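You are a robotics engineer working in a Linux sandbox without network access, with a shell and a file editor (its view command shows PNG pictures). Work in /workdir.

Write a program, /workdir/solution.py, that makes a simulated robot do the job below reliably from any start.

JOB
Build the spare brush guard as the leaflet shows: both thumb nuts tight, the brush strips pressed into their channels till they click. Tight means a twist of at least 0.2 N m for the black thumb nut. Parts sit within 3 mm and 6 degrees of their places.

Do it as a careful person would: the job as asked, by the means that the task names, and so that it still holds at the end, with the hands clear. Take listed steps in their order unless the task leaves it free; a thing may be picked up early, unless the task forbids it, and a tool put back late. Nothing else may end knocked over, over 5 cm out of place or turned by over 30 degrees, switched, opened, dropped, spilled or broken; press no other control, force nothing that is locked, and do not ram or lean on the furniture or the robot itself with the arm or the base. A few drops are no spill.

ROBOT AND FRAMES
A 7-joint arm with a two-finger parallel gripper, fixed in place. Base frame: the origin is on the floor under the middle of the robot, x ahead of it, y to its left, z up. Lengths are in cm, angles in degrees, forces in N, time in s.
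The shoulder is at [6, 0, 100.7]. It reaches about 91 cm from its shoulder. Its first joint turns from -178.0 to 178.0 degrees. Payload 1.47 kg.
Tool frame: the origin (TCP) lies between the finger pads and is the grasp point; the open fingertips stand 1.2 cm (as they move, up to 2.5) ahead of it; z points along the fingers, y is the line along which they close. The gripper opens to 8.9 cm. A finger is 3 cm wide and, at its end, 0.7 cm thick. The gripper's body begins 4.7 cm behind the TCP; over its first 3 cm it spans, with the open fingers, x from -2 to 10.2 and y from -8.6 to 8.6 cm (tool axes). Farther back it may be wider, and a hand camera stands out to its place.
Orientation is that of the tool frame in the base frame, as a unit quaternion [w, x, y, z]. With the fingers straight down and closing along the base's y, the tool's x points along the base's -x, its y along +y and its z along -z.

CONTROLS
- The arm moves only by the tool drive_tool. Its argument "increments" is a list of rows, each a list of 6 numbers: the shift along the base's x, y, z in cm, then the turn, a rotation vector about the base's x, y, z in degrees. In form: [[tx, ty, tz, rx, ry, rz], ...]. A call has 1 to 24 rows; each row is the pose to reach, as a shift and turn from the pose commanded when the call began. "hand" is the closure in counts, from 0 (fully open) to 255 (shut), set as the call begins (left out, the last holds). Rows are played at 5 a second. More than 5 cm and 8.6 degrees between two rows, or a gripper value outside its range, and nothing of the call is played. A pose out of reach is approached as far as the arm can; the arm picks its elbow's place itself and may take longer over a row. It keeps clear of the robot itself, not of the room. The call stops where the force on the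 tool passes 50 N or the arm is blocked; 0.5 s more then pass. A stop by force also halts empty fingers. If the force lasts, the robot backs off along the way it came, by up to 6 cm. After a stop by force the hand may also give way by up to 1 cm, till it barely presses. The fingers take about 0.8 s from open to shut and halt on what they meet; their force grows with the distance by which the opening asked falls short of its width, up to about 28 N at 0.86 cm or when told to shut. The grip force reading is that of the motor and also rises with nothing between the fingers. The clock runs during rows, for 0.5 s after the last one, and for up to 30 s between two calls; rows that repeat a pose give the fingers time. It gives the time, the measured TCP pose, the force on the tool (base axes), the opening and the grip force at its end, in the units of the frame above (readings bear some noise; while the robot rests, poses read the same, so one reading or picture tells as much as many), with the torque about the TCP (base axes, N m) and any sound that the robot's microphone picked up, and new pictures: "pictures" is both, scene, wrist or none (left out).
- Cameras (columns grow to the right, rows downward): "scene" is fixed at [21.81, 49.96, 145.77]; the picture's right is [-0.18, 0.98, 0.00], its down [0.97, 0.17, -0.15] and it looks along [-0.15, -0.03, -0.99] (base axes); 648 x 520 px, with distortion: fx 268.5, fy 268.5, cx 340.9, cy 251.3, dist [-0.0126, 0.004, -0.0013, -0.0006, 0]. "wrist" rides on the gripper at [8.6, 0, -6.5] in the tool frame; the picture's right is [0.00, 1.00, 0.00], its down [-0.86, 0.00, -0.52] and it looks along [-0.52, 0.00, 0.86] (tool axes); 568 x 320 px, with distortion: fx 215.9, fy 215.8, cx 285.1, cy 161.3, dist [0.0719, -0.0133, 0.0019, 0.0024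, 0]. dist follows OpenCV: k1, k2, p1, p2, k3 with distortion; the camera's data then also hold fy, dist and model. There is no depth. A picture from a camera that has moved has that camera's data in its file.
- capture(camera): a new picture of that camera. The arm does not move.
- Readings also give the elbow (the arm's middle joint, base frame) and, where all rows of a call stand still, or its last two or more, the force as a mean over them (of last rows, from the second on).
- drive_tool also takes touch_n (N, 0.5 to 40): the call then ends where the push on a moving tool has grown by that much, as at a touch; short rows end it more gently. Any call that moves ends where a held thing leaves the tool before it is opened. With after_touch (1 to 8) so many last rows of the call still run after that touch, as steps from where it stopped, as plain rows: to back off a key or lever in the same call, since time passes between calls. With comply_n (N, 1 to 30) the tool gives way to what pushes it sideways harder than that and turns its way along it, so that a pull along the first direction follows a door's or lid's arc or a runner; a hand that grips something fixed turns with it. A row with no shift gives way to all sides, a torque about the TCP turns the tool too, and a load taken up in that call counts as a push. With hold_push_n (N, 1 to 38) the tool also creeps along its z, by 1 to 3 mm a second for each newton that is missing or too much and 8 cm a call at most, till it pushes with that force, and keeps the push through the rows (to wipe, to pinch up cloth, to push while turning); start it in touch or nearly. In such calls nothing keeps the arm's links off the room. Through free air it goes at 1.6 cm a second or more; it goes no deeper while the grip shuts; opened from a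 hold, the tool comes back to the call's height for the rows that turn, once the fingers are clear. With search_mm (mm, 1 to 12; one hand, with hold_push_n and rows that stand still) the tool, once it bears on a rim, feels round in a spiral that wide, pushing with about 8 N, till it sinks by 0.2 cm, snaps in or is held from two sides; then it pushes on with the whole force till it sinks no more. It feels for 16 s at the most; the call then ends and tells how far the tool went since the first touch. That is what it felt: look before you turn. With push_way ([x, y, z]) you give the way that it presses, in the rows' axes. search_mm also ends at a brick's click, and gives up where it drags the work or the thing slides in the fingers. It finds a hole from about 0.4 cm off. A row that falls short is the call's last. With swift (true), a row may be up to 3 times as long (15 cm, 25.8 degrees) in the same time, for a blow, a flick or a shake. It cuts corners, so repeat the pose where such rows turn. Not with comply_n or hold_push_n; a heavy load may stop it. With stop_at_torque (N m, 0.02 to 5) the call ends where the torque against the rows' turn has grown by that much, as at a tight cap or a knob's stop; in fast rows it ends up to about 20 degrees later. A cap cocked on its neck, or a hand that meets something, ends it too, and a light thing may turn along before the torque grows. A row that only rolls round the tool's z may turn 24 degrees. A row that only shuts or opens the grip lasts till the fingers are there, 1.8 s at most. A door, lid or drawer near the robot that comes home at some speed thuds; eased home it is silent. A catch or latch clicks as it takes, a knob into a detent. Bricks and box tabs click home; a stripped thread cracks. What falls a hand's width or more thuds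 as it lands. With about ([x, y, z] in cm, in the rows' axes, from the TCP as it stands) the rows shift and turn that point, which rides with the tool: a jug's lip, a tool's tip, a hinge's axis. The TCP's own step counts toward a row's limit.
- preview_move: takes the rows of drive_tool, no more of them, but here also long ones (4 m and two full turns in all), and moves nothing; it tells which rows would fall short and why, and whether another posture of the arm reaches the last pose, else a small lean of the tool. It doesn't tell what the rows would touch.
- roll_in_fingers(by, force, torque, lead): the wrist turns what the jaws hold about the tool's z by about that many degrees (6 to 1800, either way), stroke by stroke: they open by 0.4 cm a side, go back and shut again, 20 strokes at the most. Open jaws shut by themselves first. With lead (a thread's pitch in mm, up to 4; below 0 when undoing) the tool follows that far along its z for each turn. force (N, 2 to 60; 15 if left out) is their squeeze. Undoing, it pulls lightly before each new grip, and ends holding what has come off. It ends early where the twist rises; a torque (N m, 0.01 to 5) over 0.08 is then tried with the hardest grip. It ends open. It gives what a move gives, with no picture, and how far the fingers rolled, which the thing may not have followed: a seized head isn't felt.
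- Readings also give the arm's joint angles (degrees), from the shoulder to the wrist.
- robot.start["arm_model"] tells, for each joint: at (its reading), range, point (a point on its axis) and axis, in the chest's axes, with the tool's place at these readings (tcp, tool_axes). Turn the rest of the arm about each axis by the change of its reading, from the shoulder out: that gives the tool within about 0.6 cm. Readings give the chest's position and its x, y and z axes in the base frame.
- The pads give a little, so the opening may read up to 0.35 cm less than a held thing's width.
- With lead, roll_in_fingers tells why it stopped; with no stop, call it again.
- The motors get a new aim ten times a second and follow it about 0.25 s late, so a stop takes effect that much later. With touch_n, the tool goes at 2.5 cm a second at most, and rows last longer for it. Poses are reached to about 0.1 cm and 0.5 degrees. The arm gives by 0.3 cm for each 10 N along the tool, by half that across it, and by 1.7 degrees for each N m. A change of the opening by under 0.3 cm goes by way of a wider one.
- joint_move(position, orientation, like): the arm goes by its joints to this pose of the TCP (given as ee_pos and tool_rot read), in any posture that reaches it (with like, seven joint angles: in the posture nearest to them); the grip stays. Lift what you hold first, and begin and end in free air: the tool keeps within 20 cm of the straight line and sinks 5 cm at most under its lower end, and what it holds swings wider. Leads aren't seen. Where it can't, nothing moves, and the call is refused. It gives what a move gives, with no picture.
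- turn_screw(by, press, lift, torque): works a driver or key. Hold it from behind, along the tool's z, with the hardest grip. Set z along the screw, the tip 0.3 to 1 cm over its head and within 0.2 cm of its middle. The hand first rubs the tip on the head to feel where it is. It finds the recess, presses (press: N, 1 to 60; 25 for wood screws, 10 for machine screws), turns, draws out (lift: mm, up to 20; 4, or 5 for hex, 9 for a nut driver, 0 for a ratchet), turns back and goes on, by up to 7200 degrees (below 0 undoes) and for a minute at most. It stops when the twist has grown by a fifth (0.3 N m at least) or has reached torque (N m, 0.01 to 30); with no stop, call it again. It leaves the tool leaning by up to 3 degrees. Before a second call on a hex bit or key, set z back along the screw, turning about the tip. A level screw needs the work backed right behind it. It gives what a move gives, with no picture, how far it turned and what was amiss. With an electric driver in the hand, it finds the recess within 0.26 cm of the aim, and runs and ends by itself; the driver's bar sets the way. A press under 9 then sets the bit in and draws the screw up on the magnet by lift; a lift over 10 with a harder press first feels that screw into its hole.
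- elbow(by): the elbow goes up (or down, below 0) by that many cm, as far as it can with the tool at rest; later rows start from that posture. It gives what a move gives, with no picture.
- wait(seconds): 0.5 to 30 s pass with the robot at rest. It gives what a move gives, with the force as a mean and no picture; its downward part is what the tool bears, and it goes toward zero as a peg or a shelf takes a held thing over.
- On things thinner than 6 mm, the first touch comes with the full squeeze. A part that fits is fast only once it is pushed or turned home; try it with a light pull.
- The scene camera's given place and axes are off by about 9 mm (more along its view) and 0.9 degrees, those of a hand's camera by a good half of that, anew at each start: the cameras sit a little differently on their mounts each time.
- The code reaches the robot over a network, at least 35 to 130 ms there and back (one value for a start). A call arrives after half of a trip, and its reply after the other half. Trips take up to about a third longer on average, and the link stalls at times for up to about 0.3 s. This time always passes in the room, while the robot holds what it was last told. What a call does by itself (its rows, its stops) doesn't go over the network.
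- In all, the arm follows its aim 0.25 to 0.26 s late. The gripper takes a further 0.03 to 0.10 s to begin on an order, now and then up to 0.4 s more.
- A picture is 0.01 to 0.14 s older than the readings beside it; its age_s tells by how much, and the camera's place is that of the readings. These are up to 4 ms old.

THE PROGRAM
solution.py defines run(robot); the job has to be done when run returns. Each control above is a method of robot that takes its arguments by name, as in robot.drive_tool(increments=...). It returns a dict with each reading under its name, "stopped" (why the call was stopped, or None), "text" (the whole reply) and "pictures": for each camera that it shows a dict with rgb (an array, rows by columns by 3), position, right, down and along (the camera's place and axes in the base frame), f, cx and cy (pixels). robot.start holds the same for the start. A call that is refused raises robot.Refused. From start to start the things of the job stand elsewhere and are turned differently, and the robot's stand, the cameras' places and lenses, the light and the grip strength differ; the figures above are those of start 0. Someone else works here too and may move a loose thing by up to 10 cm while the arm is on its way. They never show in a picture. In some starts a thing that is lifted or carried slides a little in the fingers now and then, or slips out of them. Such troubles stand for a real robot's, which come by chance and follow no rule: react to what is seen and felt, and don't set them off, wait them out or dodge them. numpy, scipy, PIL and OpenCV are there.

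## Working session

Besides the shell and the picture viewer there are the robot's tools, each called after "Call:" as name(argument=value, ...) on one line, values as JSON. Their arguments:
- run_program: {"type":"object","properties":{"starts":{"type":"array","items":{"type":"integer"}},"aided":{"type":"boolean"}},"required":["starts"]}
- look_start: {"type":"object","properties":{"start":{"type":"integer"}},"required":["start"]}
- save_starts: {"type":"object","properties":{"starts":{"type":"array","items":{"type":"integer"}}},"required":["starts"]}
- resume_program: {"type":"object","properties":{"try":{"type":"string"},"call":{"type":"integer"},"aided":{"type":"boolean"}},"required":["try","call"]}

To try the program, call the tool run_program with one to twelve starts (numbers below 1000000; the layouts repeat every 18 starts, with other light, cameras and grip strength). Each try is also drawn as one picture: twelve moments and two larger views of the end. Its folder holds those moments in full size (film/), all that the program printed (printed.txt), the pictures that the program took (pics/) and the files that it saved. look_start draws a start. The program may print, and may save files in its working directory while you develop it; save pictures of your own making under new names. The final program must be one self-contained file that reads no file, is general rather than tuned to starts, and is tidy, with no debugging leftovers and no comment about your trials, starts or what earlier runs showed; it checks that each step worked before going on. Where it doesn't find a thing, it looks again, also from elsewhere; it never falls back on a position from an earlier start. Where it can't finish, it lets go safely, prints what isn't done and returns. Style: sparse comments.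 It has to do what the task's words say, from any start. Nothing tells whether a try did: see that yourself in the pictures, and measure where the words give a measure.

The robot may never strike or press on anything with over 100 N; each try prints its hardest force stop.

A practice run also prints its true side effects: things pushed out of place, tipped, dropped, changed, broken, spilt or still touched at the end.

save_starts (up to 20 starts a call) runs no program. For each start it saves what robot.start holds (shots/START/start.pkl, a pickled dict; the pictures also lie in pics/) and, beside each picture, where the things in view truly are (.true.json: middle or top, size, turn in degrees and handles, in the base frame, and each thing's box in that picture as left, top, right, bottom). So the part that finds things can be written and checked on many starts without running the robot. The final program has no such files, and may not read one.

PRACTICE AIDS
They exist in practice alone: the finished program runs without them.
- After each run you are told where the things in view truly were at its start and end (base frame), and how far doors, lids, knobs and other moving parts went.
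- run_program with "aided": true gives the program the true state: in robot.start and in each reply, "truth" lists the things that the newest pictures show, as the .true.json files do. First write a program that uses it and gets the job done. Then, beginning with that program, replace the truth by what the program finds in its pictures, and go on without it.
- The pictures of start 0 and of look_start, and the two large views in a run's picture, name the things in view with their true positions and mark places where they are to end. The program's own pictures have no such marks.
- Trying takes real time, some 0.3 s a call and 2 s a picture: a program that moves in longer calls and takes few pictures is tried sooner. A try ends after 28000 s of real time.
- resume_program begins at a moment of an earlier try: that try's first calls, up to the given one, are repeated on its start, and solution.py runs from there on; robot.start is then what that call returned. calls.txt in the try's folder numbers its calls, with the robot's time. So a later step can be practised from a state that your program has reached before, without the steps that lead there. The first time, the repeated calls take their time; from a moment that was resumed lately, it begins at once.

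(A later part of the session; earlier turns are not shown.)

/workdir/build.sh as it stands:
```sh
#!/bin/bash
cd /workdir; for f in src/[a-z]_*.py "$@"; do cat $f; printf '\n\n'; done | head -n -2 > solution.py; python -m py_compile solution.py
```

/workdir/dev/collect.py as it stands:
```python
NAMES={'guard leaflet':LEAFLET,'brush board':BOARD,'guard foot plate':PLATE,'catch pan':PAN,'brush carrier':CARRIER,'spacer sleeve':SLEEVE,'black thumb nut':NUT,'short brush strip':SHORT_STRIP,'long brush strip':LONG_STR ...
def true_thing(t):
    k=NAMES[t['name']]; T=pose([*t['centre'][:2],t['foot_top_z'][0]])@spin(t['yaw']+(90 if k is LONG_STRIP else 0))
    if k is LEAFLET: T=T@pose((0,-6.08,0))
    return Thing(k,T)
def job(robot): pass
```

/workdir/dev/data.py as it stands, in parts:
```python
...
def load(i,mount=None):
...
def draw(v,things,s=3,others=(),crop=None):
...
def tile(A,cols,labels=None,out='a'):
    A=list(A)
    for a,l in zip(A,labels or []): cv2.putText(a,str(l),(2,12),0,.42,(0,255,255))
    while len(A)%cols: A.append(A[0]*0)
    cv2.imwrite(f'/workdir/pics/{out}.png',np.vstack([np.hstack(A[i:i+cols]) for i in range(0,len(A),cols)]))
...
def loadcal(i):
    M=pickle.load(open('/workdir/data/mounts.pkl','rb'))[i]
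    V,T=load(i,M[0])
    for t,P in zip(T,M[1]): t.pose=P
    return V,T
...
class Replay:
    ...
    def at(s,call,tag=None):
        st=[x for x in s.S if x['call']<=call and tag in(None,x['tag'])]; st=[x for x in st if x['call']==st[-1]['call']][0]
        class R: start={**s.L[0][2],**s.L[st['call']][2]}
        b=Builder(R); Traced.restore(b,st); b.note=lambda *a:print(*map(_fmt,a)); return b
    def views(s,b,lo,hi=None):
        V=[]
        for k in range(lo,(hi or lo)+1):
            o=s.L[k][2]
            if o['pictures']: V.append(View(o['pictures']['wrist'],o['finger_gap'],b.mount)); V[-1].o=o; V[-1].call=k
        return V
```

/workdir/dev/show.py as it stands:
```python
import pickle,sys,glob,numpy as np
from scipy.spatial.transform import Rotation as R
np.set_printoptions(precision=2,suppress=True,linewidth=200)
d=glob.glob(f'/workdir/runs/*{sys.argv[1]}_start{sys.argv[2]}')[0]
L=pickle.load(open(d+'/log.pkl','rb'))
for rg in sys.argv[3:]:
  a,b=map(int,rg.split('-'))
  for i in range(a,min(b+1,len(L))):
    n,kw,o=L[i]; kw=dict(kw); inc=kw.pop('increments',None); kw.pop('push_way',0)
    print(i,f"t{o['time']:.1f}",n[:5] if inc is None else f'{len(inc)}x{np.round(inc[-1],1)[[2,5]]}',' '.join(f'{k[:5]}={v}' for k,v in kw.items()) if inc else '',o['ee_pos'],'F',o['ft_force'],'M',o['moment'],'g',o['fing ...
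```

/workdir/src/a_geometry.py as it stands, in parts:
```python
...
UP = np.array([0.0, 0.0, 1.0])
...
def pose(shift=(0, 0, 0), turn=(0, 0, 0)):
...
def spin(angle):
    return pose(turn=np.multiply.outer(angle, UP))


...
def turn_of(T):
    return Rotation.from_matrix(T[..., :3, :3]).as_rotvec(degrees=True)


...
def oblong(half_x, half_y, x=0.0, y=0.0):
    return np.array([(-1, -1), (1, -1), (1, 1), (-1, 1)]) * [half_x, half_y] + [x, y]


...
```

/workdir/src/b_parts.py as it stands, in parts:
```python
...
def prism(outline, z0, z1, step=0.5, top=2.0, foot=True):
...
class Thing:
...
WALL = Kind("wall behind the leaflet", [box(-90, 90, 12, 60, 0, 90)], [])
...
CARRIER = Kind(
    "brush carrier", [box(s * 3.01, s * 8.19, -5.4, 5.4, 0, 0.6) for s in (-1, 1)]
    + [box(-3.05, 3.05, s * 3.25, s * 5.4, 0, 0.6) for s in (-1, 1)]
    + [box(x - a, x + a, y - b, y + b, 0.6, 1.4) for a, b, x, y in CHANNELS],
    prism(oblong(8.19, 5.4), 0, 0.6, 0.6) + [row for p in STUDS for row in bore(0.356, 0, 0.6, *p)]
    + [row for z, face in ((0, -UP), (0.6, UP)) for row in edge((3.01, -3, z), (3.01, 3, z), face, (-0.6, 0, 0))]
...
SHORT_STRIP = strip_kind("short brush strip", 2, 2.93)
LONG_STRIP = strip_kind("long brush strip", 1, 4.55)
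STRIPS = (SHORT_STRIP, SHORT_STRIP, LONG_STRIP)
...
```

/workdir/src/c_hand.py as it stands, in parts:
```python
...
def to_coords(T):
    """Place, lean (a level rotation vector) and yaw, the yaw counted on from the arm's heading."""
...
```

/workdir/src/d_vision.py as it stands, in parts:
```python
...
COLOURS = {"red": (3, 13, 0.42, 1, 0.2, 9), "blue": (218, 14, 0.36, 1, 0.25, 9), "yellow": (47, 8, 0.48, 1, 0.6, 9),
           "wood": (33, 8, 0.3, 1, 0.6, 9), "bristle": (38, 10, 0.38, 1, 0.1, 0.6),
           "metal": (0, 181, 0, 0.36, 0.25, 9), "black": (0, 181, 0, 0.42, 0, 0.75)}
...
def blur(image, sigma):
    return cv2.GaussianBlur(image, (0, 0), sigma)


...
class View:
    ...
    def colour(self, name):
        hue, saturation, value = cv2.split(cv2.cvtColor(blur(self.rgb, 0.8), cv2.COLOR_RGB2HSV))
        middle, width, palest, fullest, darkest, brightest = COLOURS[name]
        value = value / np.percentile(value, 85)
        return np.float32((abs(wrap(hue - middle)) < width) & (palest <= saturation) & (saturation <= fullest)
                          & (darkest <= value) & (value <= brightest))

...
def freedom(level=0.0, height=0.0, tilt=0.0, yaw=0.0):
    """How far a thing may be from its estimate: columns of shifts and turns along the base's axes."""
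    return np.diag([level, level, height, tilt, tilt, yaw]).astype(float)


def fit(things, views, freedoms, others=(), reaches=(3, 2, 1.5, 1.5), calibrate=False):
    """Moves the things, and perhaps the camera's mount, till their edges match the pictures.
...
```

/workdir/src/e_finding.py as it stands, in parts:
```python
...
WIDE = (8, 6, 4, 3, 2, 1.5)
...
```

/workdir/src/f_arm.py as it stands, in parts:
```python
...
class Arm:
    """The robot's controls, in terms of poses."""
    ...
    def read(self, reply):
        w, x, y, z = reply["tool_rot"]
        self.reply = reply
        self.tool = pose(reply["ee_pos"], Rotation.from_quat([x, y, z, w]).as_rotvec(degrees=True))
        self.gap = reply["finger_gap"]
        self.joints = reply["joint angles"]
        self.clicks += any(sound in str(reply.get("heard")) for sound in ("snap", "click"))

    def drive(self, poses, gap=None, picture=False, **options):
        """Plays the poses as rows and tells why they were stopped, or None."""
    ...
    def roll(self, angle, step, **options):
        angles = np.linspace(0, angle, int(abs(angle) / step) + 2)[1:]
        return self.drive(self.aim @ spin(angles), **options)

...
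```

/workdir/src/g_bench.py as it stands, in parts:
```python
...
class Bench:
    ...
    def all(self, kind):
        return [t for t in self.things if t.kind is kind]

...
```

```bash
cd /workdir && python dev/show.py 17 3 234-247; python - <<'E'
import pickle,numpy as np
L=pickle.load(open('/workdir/runs/015_start1/log.pkl','rb'))
print([t['yaw'] for n,kw,o in L[176:] if o['pictures'] for t in o['truth'] if 'nut' in t['name'] and t['centre'][2]>78])
E
```

```text
234 t424.7 5x[  0. 110.]  [34.21, 50.06, 81.43] F [0.0, 0.7, 0.3] M [-0.02, -0.03, 0.01] g 3.41   
235 t425.9 1x[ 0. -0.] hand=255 [34.27, 50.05, 81.34] F [0.2, 1.7, 0.3] M [0.01, 0.0, 0.07] g 2.48   
236 t428.5 10x[   0. -110.] stop_=0.3 [34.3, 50.08, 81.31] F [-0.1, 2.7, 0.0] M [0.04, -0.01, 0.01] g 2.48   
237 t429.5 1x[ 0. -0.] hand=158 [34.26, 49.96, 81.28] F [-0.7, -0.2, 1.2] M [-0.02, 0.0, 0.01] g 3.4   
238 t431.1 5x[  0. 110.]  [34.27, 50.14, 81.38] F [-1.1, -0.5, 0.6] M [-0.03, -0.01, 0.01] g 3.4   
239 t432.0 1x[ 0. -0.] hand=255 [34.29, 50.04, 81.34] F [-0.1, 1.4, 0.0] M [0.03, 0.01, -0.02] g 2.45   
240 t435.0 10x[   0. -110.] stop_=0.3 [34.28, 50.01, 81.32] F [2.3, 0.7, 0.5] M [0.04, -0.07, 0.18] g 2.47   
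241 t436.0 1x[ 0. -0.] hand=158 [34.27, 50.02, 81.42] F [-0.4, -0.6, 0.6] M [0.0, -0.02, 0.0] g 3.42   
242 t437.7 5x[  0. 110.]  [34.19, 50.03, 81.37] F [0.5, 0.4, 0.2] M [0.01, 0.0, -0.03] g 3.42   
243 t438.9 1x[ 0. -0.] hand=255 [34.29, 50.05, 81.36] F [0.8, -0.6, -0.6] M [0.01, -0.1, 0.01] g 2.47   
244 t441.0 10x[   0. -110.] stop_=0.3 [34.28, 50.06, 81.35] F [2.1, 0.0, -0.7] M [0.01, 0.0, -0.05] g 2.43 in row 6: the torque grew by the amount as  
245 t441.9 1x[ 0. -0.] hand=158 [34.14, 50.11, 81.33] F [0.1, 0.3, 0.7] M [0.03, -0.02, -0.03] g 3.32   
246 t443.1 2x[ 0.  44.6]  [34.11, 50.07, 81.26] F [0.2, -0.4, 0.0] M [0.0, -0.03, 0.02] g 3.32   
247 t444.0 1x[ 0. -0.] hand=255 [34.17, 49.98, 81.27] F [0.7, -1.6, -0.6] M [-0.07, -0.03, 0.03] g 2.48   
[59.0, 59.0, 58.0, 58.0, 58.0, 58.0, 58.0, 58.0, 58.0, 58.0, 58.0, 58.0, 58.0, 58.0, 58.0, 58.0, 57.0, 57.0, 57.0, 57.0, 57.0, 57.0, 57.0, 57.0, 57.0, 57.0, 57.0, 57.0, 57.0, 57.0, 57.0, 57.0, 56.0, 56.0, 56.0, 56.0, 56.0, 56.0, 56.0, 56.0, 56.0, 56.0, 56.0, 56.0, 56.0, 56.0, 56.0, 56.0, 56.0, 55.0, 55.0, 55.0, 55.0, 55.0, 55.0]
```

```bash
cd /workdir && cat > dev/exp3.py <<'E'
def run(robot):
    a=Arm(robot)
    def yaw(): return [int(t['yaw']) for t in a.reply['truth'] if 'nut' in t['name'] and t['centre'][2]>78]
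    for k in range(2):
        out=[]
        for j in range(22):
            a.drive([a.aim@spin(5)],picture=True); out.append(f"{yaw()[0] if yaw() else ''}:{a.reply['moment'][2]*100:.0f}/{a.gap:.2f}")
        print(' '.join(out))
        a.drive(a.aim,3.4); a.roll(-110,8); a.drive(a.aim,0,picture=True); print('regrip',yaw())
    for k in range(3):
        s=a.roll(110,8,stop_at_torque=.23,picture=True); print(s and s[:18],yaw(),a.reply['moment'][2]); T=a.aim
        a.drive(a.aim,3.4); a.roll(-20,8); a.drive(a.aim,0)
    for k in range(2):
        y0=to_coords(a.tool)[5]; a.read(robot.roll_in_fingers(by=40,force=60,torque=.25,lead=1)); a.aim=a.tool
        print(a.reply['stopped'],a.reply['fingers rolled'],a.reply['strokes'],to_coords(a.tool)[5]-y0,a.reply['time']); a.drive(a.aim,picture=True); print(yaw())
E
./build.sh dev/exp3.py
```

```text
(no output)
```

Call:
resume_program(try="017_start3", call=239, aided=true)

```text
start 3: the program ran to its end; ended at 528 s after 66 calls; force stops 0; side effects: none; picture: runs/019_start3/film.png
truly, at the start (base frame, cm): guard foot plate middle [27.2, 46.5, 76.6], turned -122.0 degrees; catch pan middle [9.0, 49.9, 74.8], turned -74.0 degrees; spacer sleeve middle [45.6, 16.2, 75.6], turned -142.0 degrees; spacer sleeve middle [38.9, 26.3, 75.6], turned 109.0 degrees; spacer sleeve middle [33.5, 29.5, 75.0], turned -90.0 degrees; spacer sleeve middle [59.1, 33.4, 74.9], turned -49.0 degrees; brush carrier middle [14.2, 63.7, 74.7], turned -40.0 degrees; black thumb nut middle [20.7, 33.5, 74.8], turned 0.0 degrees; black thumb nut middle [43.2, 10.0, 74.8], turned 127.0 degrees; long brush strip middle [52.3, 33.6, 77.9], turned -136.0 degrees; short brush strip middle [47.4, 31.0, 77.9],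 turned -46.0 degrees; short brush strip middle [55.1, 23.1, 77.9], turned -46.0 degrees; guard leaflet middle [46.4, 56.2, 88.7], turned -47.0 degrees; brush board middle [49.5, 25.3, 74.6], turned -46.0 degrees
truly, at the end (base frame, cm): guard foot plate middle [27.3, 46.4, 76.6], turned -122.0 degrees; catch pan middle [27.3, 46.5, 76.0], turned -122.0 degrees; spacer sleeve middle [34.3, 50.1, 76.2], turned 168.0 degrees; spacer sleeve middle [27.5, 54.3, 76.2], turned -93.0 degrees; brush carrier middle [27.2, 46.5, 77.9], turned -123.0 degrees; black thumb nut middle [20.7, 33.5, 74.8], turned 0.0 degrees; black thumb nut middle [34.3, 50.0, 78.6], turned -159.0 degrees; short brush strip middle [47.4, 31.0, 77.9], turned -46.0 degrees; short brush strip middle [55.1, 23.1, 77.9], turned -46.0 degrees; guard leaflet middle [46.4, 56.2, 88.7], turned -47.0 degrees; brush board middle [49.5, 25.3, 74.6], turned -46.0 degrees
truly, parts that move: sample box left back ear turns from 90 (shut) to 0 (open) degrees: 0 at the start, 0 to 0 on the way, 0 at the end; sample box left lid wing turns from 90 (shut) to 0 (open) degrees: 0 at the start, 0 to 0 on the way, 0 at the end; sample box left side turns from 90 (shut) to 0 (open) degrees: 0 at the start, 0 to 0 on the way, 0 at the end
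-62:-1/2.46 -67:0/2.46 -72:3/2.46 -77:2/2.46 -82:1/2.46 -87:3/2.46 -92:1/2.46 -97:5/2.46 -102:3/2.46 -107:2/2.46 -112:3/2.46 -117:4/2.46 -121:0/2.46 -126:7/2.46 -131:6/2.46 -135:16/2.46 -140:13/2.39 -143:18/2.39 -147:24/2.43 -151:27/2.43 -153:23/2.49 -153:19/2.49
regrip [-153]
-153:7/2.45 -153:17/2.40 -154:20/2.43 -154:13/2.49 -154:17/2.49 -154:10/2.49 -154:-3/2.44 -154:11/2.43 -155:23/2.42 -155:22/2.49 -155:14/2.49 -155:15/2.49 -155:7/2.49 -155:10/2.43 -155:28/2.43 -156:22/2.47 -156:18/2.47 -156:11/2.47 -156:9/2.47 -156:10/2.43 -156:24/2.43 -156:26/2.46
regrip [-156]
stopped in row 4:  [-156] 0.0
None [-157] 0.24
stopped in row 3:  [-157] -0.07
None 40.0 2 -39.70288731199983 512.1
[-158]
None 40.0 2 -40.2844788375583 527.6
[-159]
```

```bash
cd /workdir && awk '$1>=104 && $1<136' runs/017_start6/notes.txt | cut -c1-170 | grep -v fill; python - <<'E'
import pickle,numpy as np
L=pickle.load(open('/workdir/runs/017_start6/log.pkl','rb'))
for i in range(129,135):
    n,kw,o=L[i]; print(i,n,o['ee_pos'],o['joint angles'],o['stopped'],[l for l in o['text'].split('\n') if 'reach' in l], np.round(kw['increments'][-1],1) if n=='drive_tool' else '')
E
awk '$1>=36' runs/017_start0/notes.txt | cut -c1-170 | grep -E "plan|TROUB|found" | head -40
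```

```text
104 t197  there foot plate True [ 0.01 -0.  ] 0.85 289
104 t197 inspect spacer sleeve 0.82 [ 0.    0.05 -0.08] 0.85
104 t197 plan brush carrier 0.01 [ 12.4   50.76  77.28  -0.    -0.   118.98] stop None
106 t200  there brush carrier True [-0.05 -0.01] 0.83 166
110 t206 TROUBLE the arm was stopped on its way: stopped in row 3: the held thing left the tool; the commanded pose is now the measured one
118 t220  there foot plate True [0.08 0.09] 0.84 248
118 t220 found brush carrier 0.89 [15.93 52.83 74.7 ] [0. 0. 1.]
118 t220 plan brush carrier 0.01 [ 12.36  50.84  77.28  -0.    -0.   119.26] stop None
120 t224  there brush carrier True [-0.01 -0.01] 0.93 151
124 t233  in hand [ 0.01 -0.01 -0.05] [ 0.04  0.19 -0.06] (array([0.93]), array([114.]))
124 t233  there foot plate True [-0.08  0.04] 0.96 50
132 t247  there brush carrier True [-0.01  0.05] 0.88 298
132 t247 inspect brush carrier 0.88 [-0.   -0.   -0.01] 0.22
132 t247 plan thumb nut 0.70 [ 72.45  16.91  77.04   0.     0.   -15.39] stop None
134 t252 TROUBLE the arm was stopped on its way: out of reach
129 joint_move [33.16, 35.77, 90.31] [54.6, 2.8, -3.5, 124.0, 4.7, 56.6, 46.5] None [] 
130 drive_tool [33.17, 35.78, 90.3] [54.6, 2.9, -3.5, 124.0, 4.7, 56.6, 46.4] None [] [ 0.  0.  0.  0. -0. -0.]
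131 joint_move [34.0, 35.12, 90.23] [51.6, 2.8, 1.5, 124.2, -4.7, 56.4, -46.5] None [] 
132 drive_tool [34.01, 35.13, 90.26] [51.7, 2.8, 1.5, 124.1, -4.7, 56.4, -46.4] None [] [0. 0. 0. 0. 0. 0.]
133 drive_tool [43.22, 24.84, 128.85] [36.6, 25.7, -5.0, 22.0, 0.5, 133.2, -2.5] None ['out of reach, approached as far as the arm can: row 12 (row 12: the arm is stretched; short by 3.2 cm and 5.0 degrees)'] [  38.5  -18.2   49.6    4.1   -4.4 -117.4]
134 drive_tool [44.4, 20.91, 129.81] [32.6, 23.9, -9.3, 22.8, 3.8, 133.6, 15.9] None ['out of reach, approached as far as the arm can: row 4 (row 4: the arm is stretched; short by 1.2 cm and 2.0 degrees)'] [ 29.2  -7.9 -20.7   2.   -0.5 -50.3]
38 t89 plan spacer sleeve 2.70 [ 51.67  11.47  77.45   0.     0.   -16.06] stop None
45 t102 TROUBLE the arm was stopped on its way: stopped in row 9: the held thing left the tool; the commanded pose is now the measured one
53 t114 found spacer sleeve 0.91 [48.14 14.67 75.55] [0. 0. 1.]
53 t114 plan spacer sleeve 2.70 [48.14 14.67 77.45 -0.    0.   16.82] stop None
59 t131 TROUBLE the arm was stopped on its way: stopped in row 18: the held thing left the tool; the commanded pose is now the measured one
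68 t144 found spacer sleeve 0.59 [44.06 31.56 75.45] [0.69 0.72 0.  ]
68 t144 plan spacer sleeve 2.71 [ 55.41   9.8   76.9    0.     0.   -30.01] stop None
87 t185 plan spacer sleeve 7.70 [ 63.07  31.18  77.04  10.    -0.23 -91.34] stop None
96 t204 TROUBLE the arm was stopped on its way: stopped in row 17: the held thing left the tool; the commanded pose is now the measured one
105 t218 found spacer sleeve 0.58 [32.95 33.78 74.9 ] [ 0.32 -0.95  0.  ]
105 t218 plan spacer sleeve 18.66 [ 33.46  32.27  76.74  56.84  19.2  108.66] stop None
107 t233 TROUBLE the spacer sleeve is not where it was
115 t248 plan spacer sleeve 19.06 [ 32.98  32.12  76.74  57.9   15.73 105.2 ] stop None
135 t297 plan spacer sleeve 39.22 [ 62.42  28.08  77.09  11.1  -10.08  47.76] stop (array([49.63, 14.78, 75.45]), array([ 0.3 , -0.95,  0.  ]))
147 t327 plan spacer sleeve 16.66 [ 50.41  12.31  77.29  57.23  18.01 107.47] stop None
155 t346 TROUBLE the arm was stopped on its way: stopped in row 8: the held thing left the tool; the commanded pose is now the measured one
163 t361 found spacer sleeve 0.78 [46.47 13.48 75.45] [-0.3   0.95  0.  ]
163 t361 found spacer sleeve 0.53 [51.82 40.02 74.9 ] [-0.76  0.65  0.  ]
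163 t361 plan spacer sleeve 16.87 [ 46.94  11.96  77.29  57.27  17.89 107.34] stop None
179 t400 TROUBLE there is no way to grip the spacer sleeve
186 t417 TROUBLE there is no way to grip the spacer sleeve
193 t436 TROUBLE there is no way to grip the spacer sleeve
200 t454 TROUBLE there is no way to grip the spacer sleeve
```

```bash
cd /workdir/dev && awk '$1>=640' ../runs/017_start4/notes.txt | grep -E "inspect" | cut -c1-120; python - <<'E'
from data import *
A=[]
R=Replay(17,4); b=R.at(725)
V=R.views(b,719,725)
T=[t for t in b.things if t.kind is not WALL]
S=[t for t in T if t.kind in STRIPS and t.seat]
c=[t for t in T if t.kind is CARRIER]
print([(v.call) for v in V])
for v in V[-2:]: A.append(draw(v,S[-1:]+S,3.5,T,(760,560)))
R=Replay(17,9); b=R.at(413); T=[t for t in b.things if t.kind is not WALL]; s=b.all(LONG_STRIP)[0]
V=R.views(b,404,413)
t=[t for t in V[-1].o['truth'] if 'long' in t['name']][0]; print(t); s.pose=true_thing(t).pose
for v in (V[0],V[2]): A.append(draw(v,[s],5,T,(760,560)))
tile(A,2)
E
```

```text
666 t1187 inspect long brush strip 0.90 [ 0.01 -0.03  0.05] 0.25
683 t1220 inspect short brush strip 0.85 [-0.03  0.04  0.23] 1.39
701 t1252 inspect short brush strip 0.91 [0.09 0.06 0.45] 1.38
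725 t1293 inspect short brush strip 0.92 [-0.01 -0.01  0.43] 0.62
[723, 725]
{'name': 'long brush strip', 'centre': [22.8, 49.3, 77.3], 'size': [1.2, 9.2, 6.7], 'yaw': -47.0, 'tilt': 0, 'foot_top_z': [74.0, 80.7]}
```

View /workdir/pics/a.png

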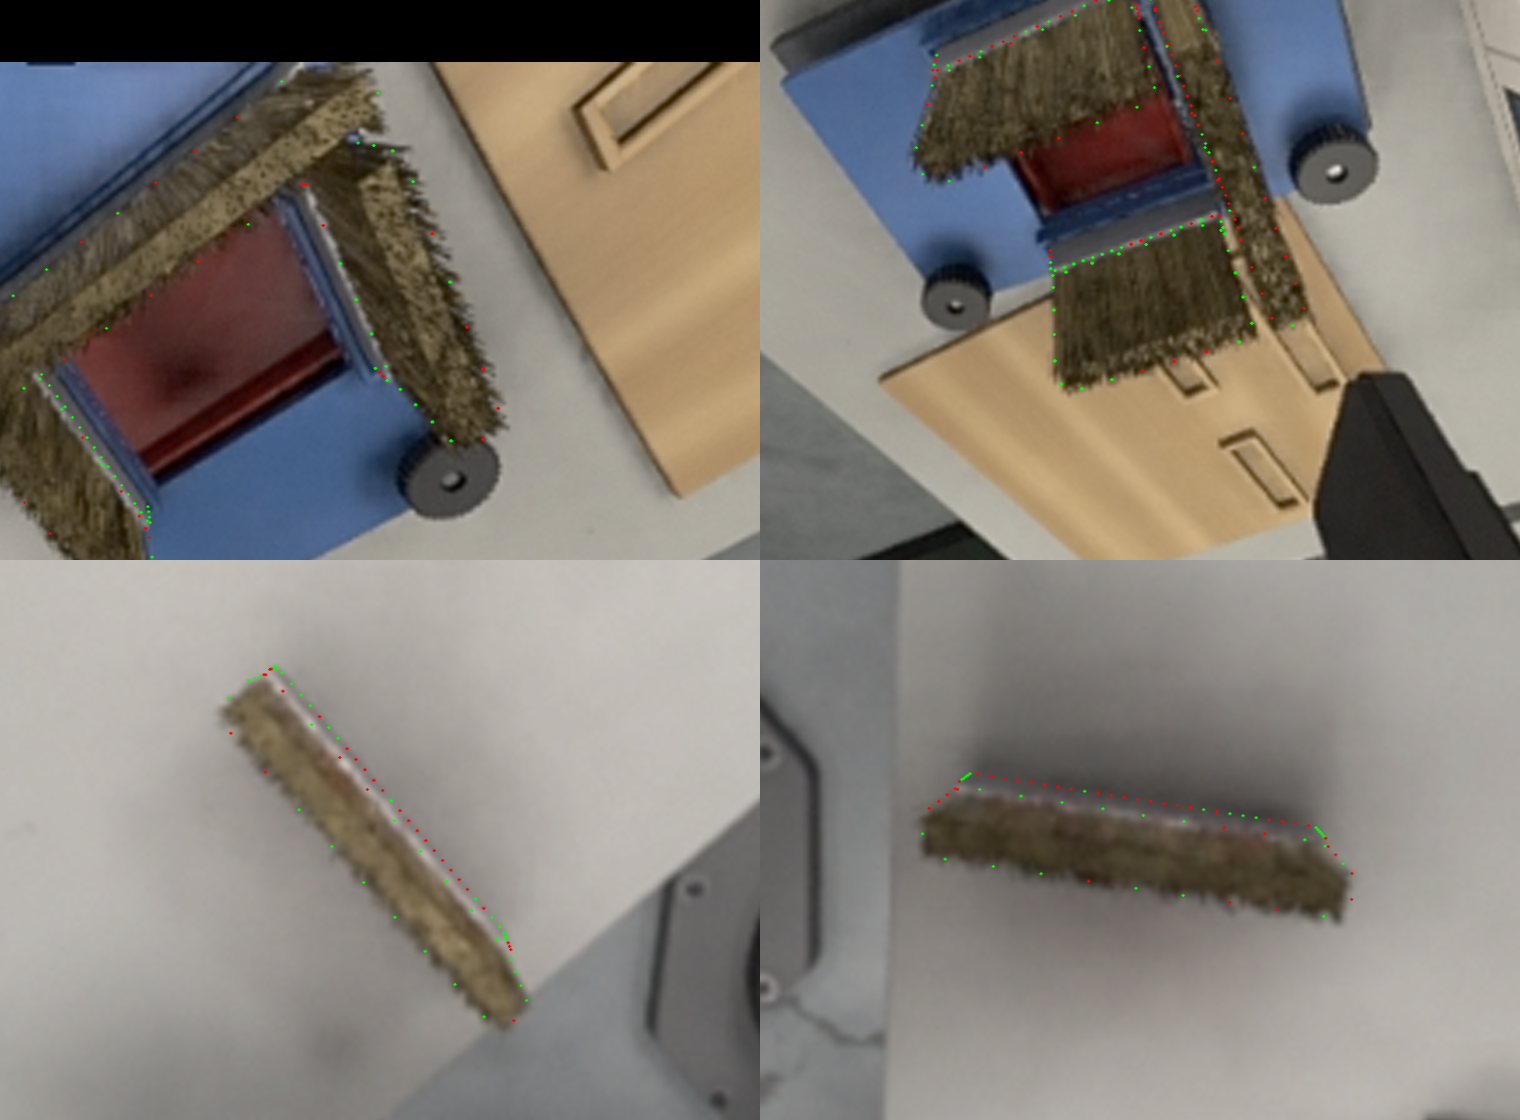

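```bash
cd /workdir/dev && python - <<'E'
from data import *
A=[]
COLOURS['bristle']=(40,13,.3,1,.04,.72)
for run,s,c in ((17,4,725),(17,4,723),(17,9,406),(17,9,412),(17,9,372),(17,1,250),(17,1,246),(17,4,624),(17,0,177),(17,3,18),(17,6,18),(17,4,620)):
    R=Replay(run,s); b=R.at(c+3); v=R.views(b,c,c+3)[0]
    m=v.colour('bristle'); im=draw(v,[],1); 
    e=cv2.morphologyEx(np.uint8(blur(m,1.2)>.5),cv2.MORPH_GRADIENT,np.ones((2,2)))>0; im[e]=(255,0,255)
    A.append(im[:,90:480].copy())
tile(A,4)
E
```

```text
(no output)
```

View /workdir/pics/a.png

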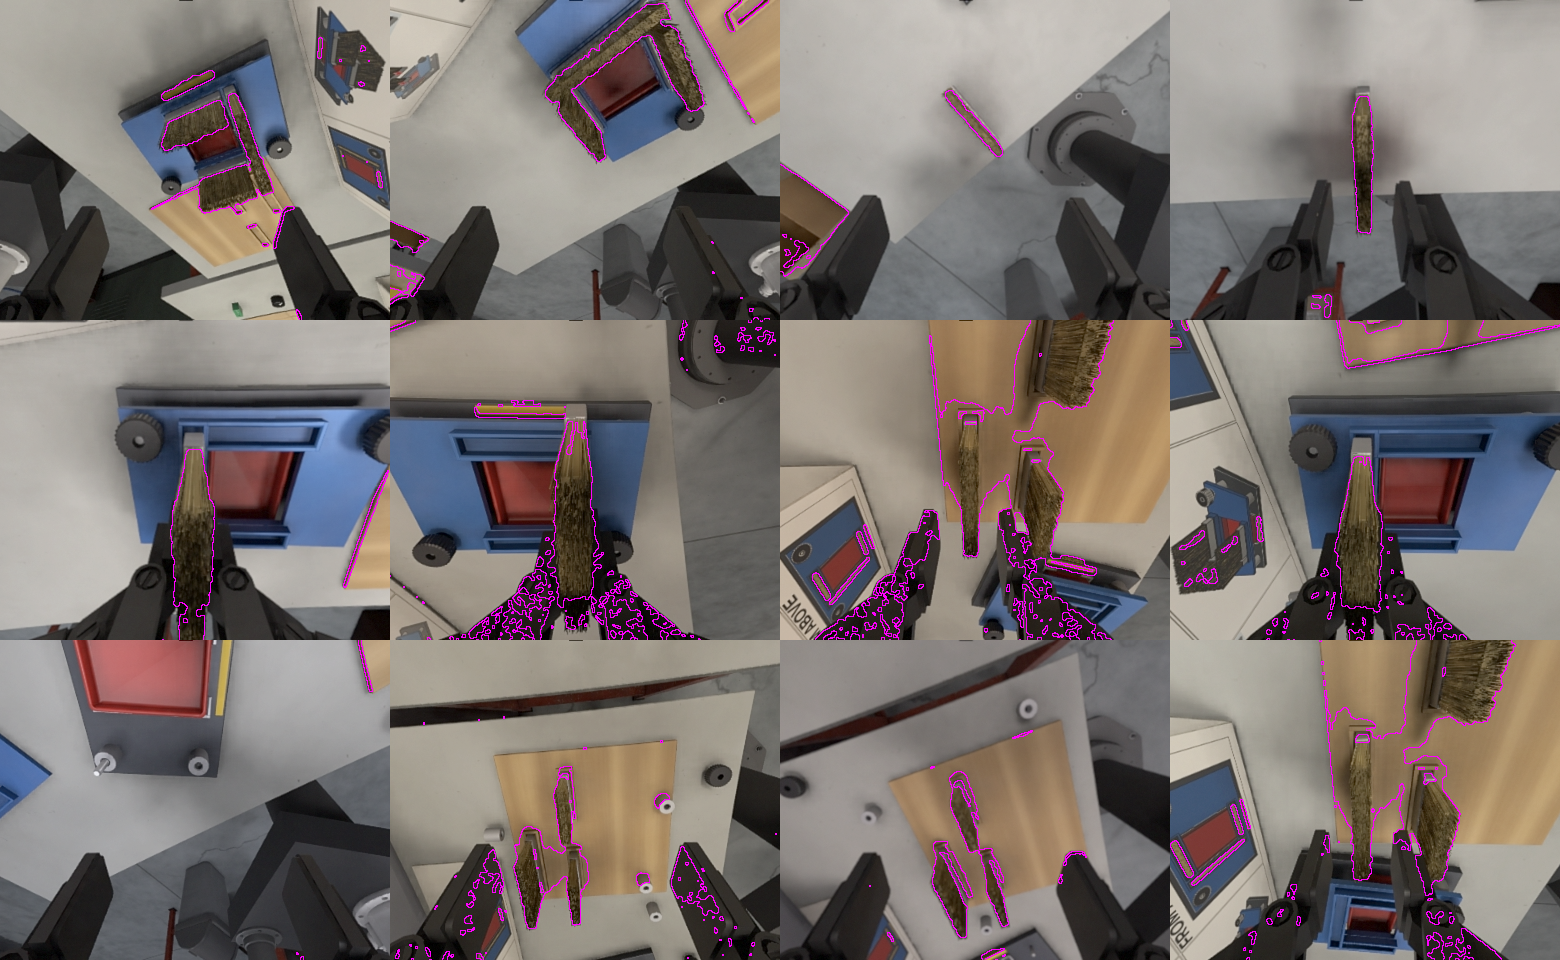

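```bash
cd /workdir/dev && cat > t12.py <<'E'
from data import *
import copy
COLOURS['bristle']=(40,13,.33,1,.05,.7)
def model(half,base):
    e=np.array(prism(oblong(half-.08,.42),2.0,6.5,.5,1e-3)); k=(e[:,2]-2)/4.5
    e[:,1]*=1+.33*k; e[:,0]*=1+k*.1/half
    return np.vstack([e,prism(oblong(half,.5),0.03,2,base,1e-3)]) if base else e
def layer(v,mode):
    if mode==0: return v
    w=copy.copy(v); med=np.float32(cv2.medianBlur(np.uint8(v.rgb),5)); m=blur(np.float32(blur(v.colour('bristle'),1)>.5),.8)[...,None]
    w.rgb={1:blur(med,.7),2:m*np.float32([80,80,80]),3:blur(med,.7)*(1-.6*m)}[mode]; return w
cases=[]
for s,lo,hi in ((9,402,413),(1,283,294)):
    R=Replay(17,s); b=R.at(hi); V=R.views(b,lo,hi); t=true_thing([t for t in V[-1].o['truth'] if 'long' in t['name']][0]); T=[x for x in b.things if x.kind is not LONG_STRIP]
    cases+=[('free3',t,V[:3],T),('free1',t,V[3:4],T),('free1',t,V[-1:],T)]
for i in (0,2,3,4,5,6,11,12):
    V,T=loadcal(i)
    for t in T:
        if t.kind in STRIPS: cases.append(('pock3',t,V[10:13],[x for x in T if x is not t]))
rng=np.random.default_rng(0); P=rng.normal(0,[.4,.25,3],(4,3))
old={k:k.edges for k in STRIPS}
for mode,base in ((0,-1),(0,0),(0,1),(1,0),(1,1),(2,0),(3,0),(3,1)):
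    for k,h in((SHORT_STRIP,2.93),(LONG_STRIP,4.55)): k.edges=old[k] if base<0 else model(h,base)
    out=collections.defaultdict(list)
    for tag,t,V,T in cases:
        W=[layer(v,mode) for v in V]
        for p in P:
            g=Thing(t.kind,t.pose@pose((p[0],p[1],0),p[2]*UP)); q,n=fit([g],W,[freedom(.5,yaw=4)],T,WIDE)
            D=inv(t.pose)@g.pose; out[tag].append([*abs(at(D)[:2]),abs(turn_of(D)[2]),q[0]])
    print(mode,base,*[f'{k} {np.mean(v,0)} {np.max(v,0)[:3]}' for k,v in out.items()])
E
python t12.py
```

```text
0 -1 free3 [0.01 0.06 0.48 0.69] [0.02 0.07 1.09] free1 [0.11 0.15 1.55 0.71] [0.59 0.21 2.07] pock3 [0.07 0.07 0.82 0.64] [0.3  0.23 1.89]
0 0 free3 [0.04 0.03 0.64 0.6 ] [0.07 0.04 0.74] free1 [0.18 0.04 0.1  0.84] [0.47 0.07 0.33] pock3 [0.06 0.06 1.09 0.74] [0.3  0.15 2.96]
0 1 free3 [0.05 0.03 0.59 0.6 ] [0.09 0.04 0.86] free1 [0.21 0.04 0.17 0.77] [0.57 0.08 0.56] pock3 [0.06 0.06 1.07 0.73] [0.31 0.15 2.95]
1 0 free3 [0.1  0.02 0.73 0.57] [0.16 0.03 0.98] free1 [0.34 0.04 0.23 0.72] [1.31 0.06 0.9 ] pock3 [0.06 0.05 1.11 0.63] [0.27 0.15 2.63]
1 1 free3 [0.11 0.02 0.71 0.54] [0.16 0.02 1.07] free1 [0.3  0.04 0.3  0.62] [0.61 0.08 0.66] pock3 [0.06 0.06 1.08 0.61] [0.29 0.16 2.65]
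2 0 free3 [0.3  0.14 1.43 0.36] [0.54 0.21 2.19] free1 [0.28 0.05 0.43 0.73] [0.61 0.08 0.79] pock3 [0.09 0.09 1.42 0.46] [0.26 0.26 3.28]
3 0 free3 [0.14 0.07 0.64 0.46] [0.28 0.16 1.13] free1 [0.17 0.04 0.31 0.8 ] [0.49 0.05 0.49] pock3 [0.07 0.07 0.68 0.62] [0.24 0.19 1.84]
3 1 free3 [0.1  0.06 1.16 0.42] [0.23 0.13 2.15] free1 [0.15 0.04 0.34 0.67] [0.47 0.06 0.6 ] pock3 [0.07 0.07 0.69 0.61] [0.25 0.19 1.9 ]
```

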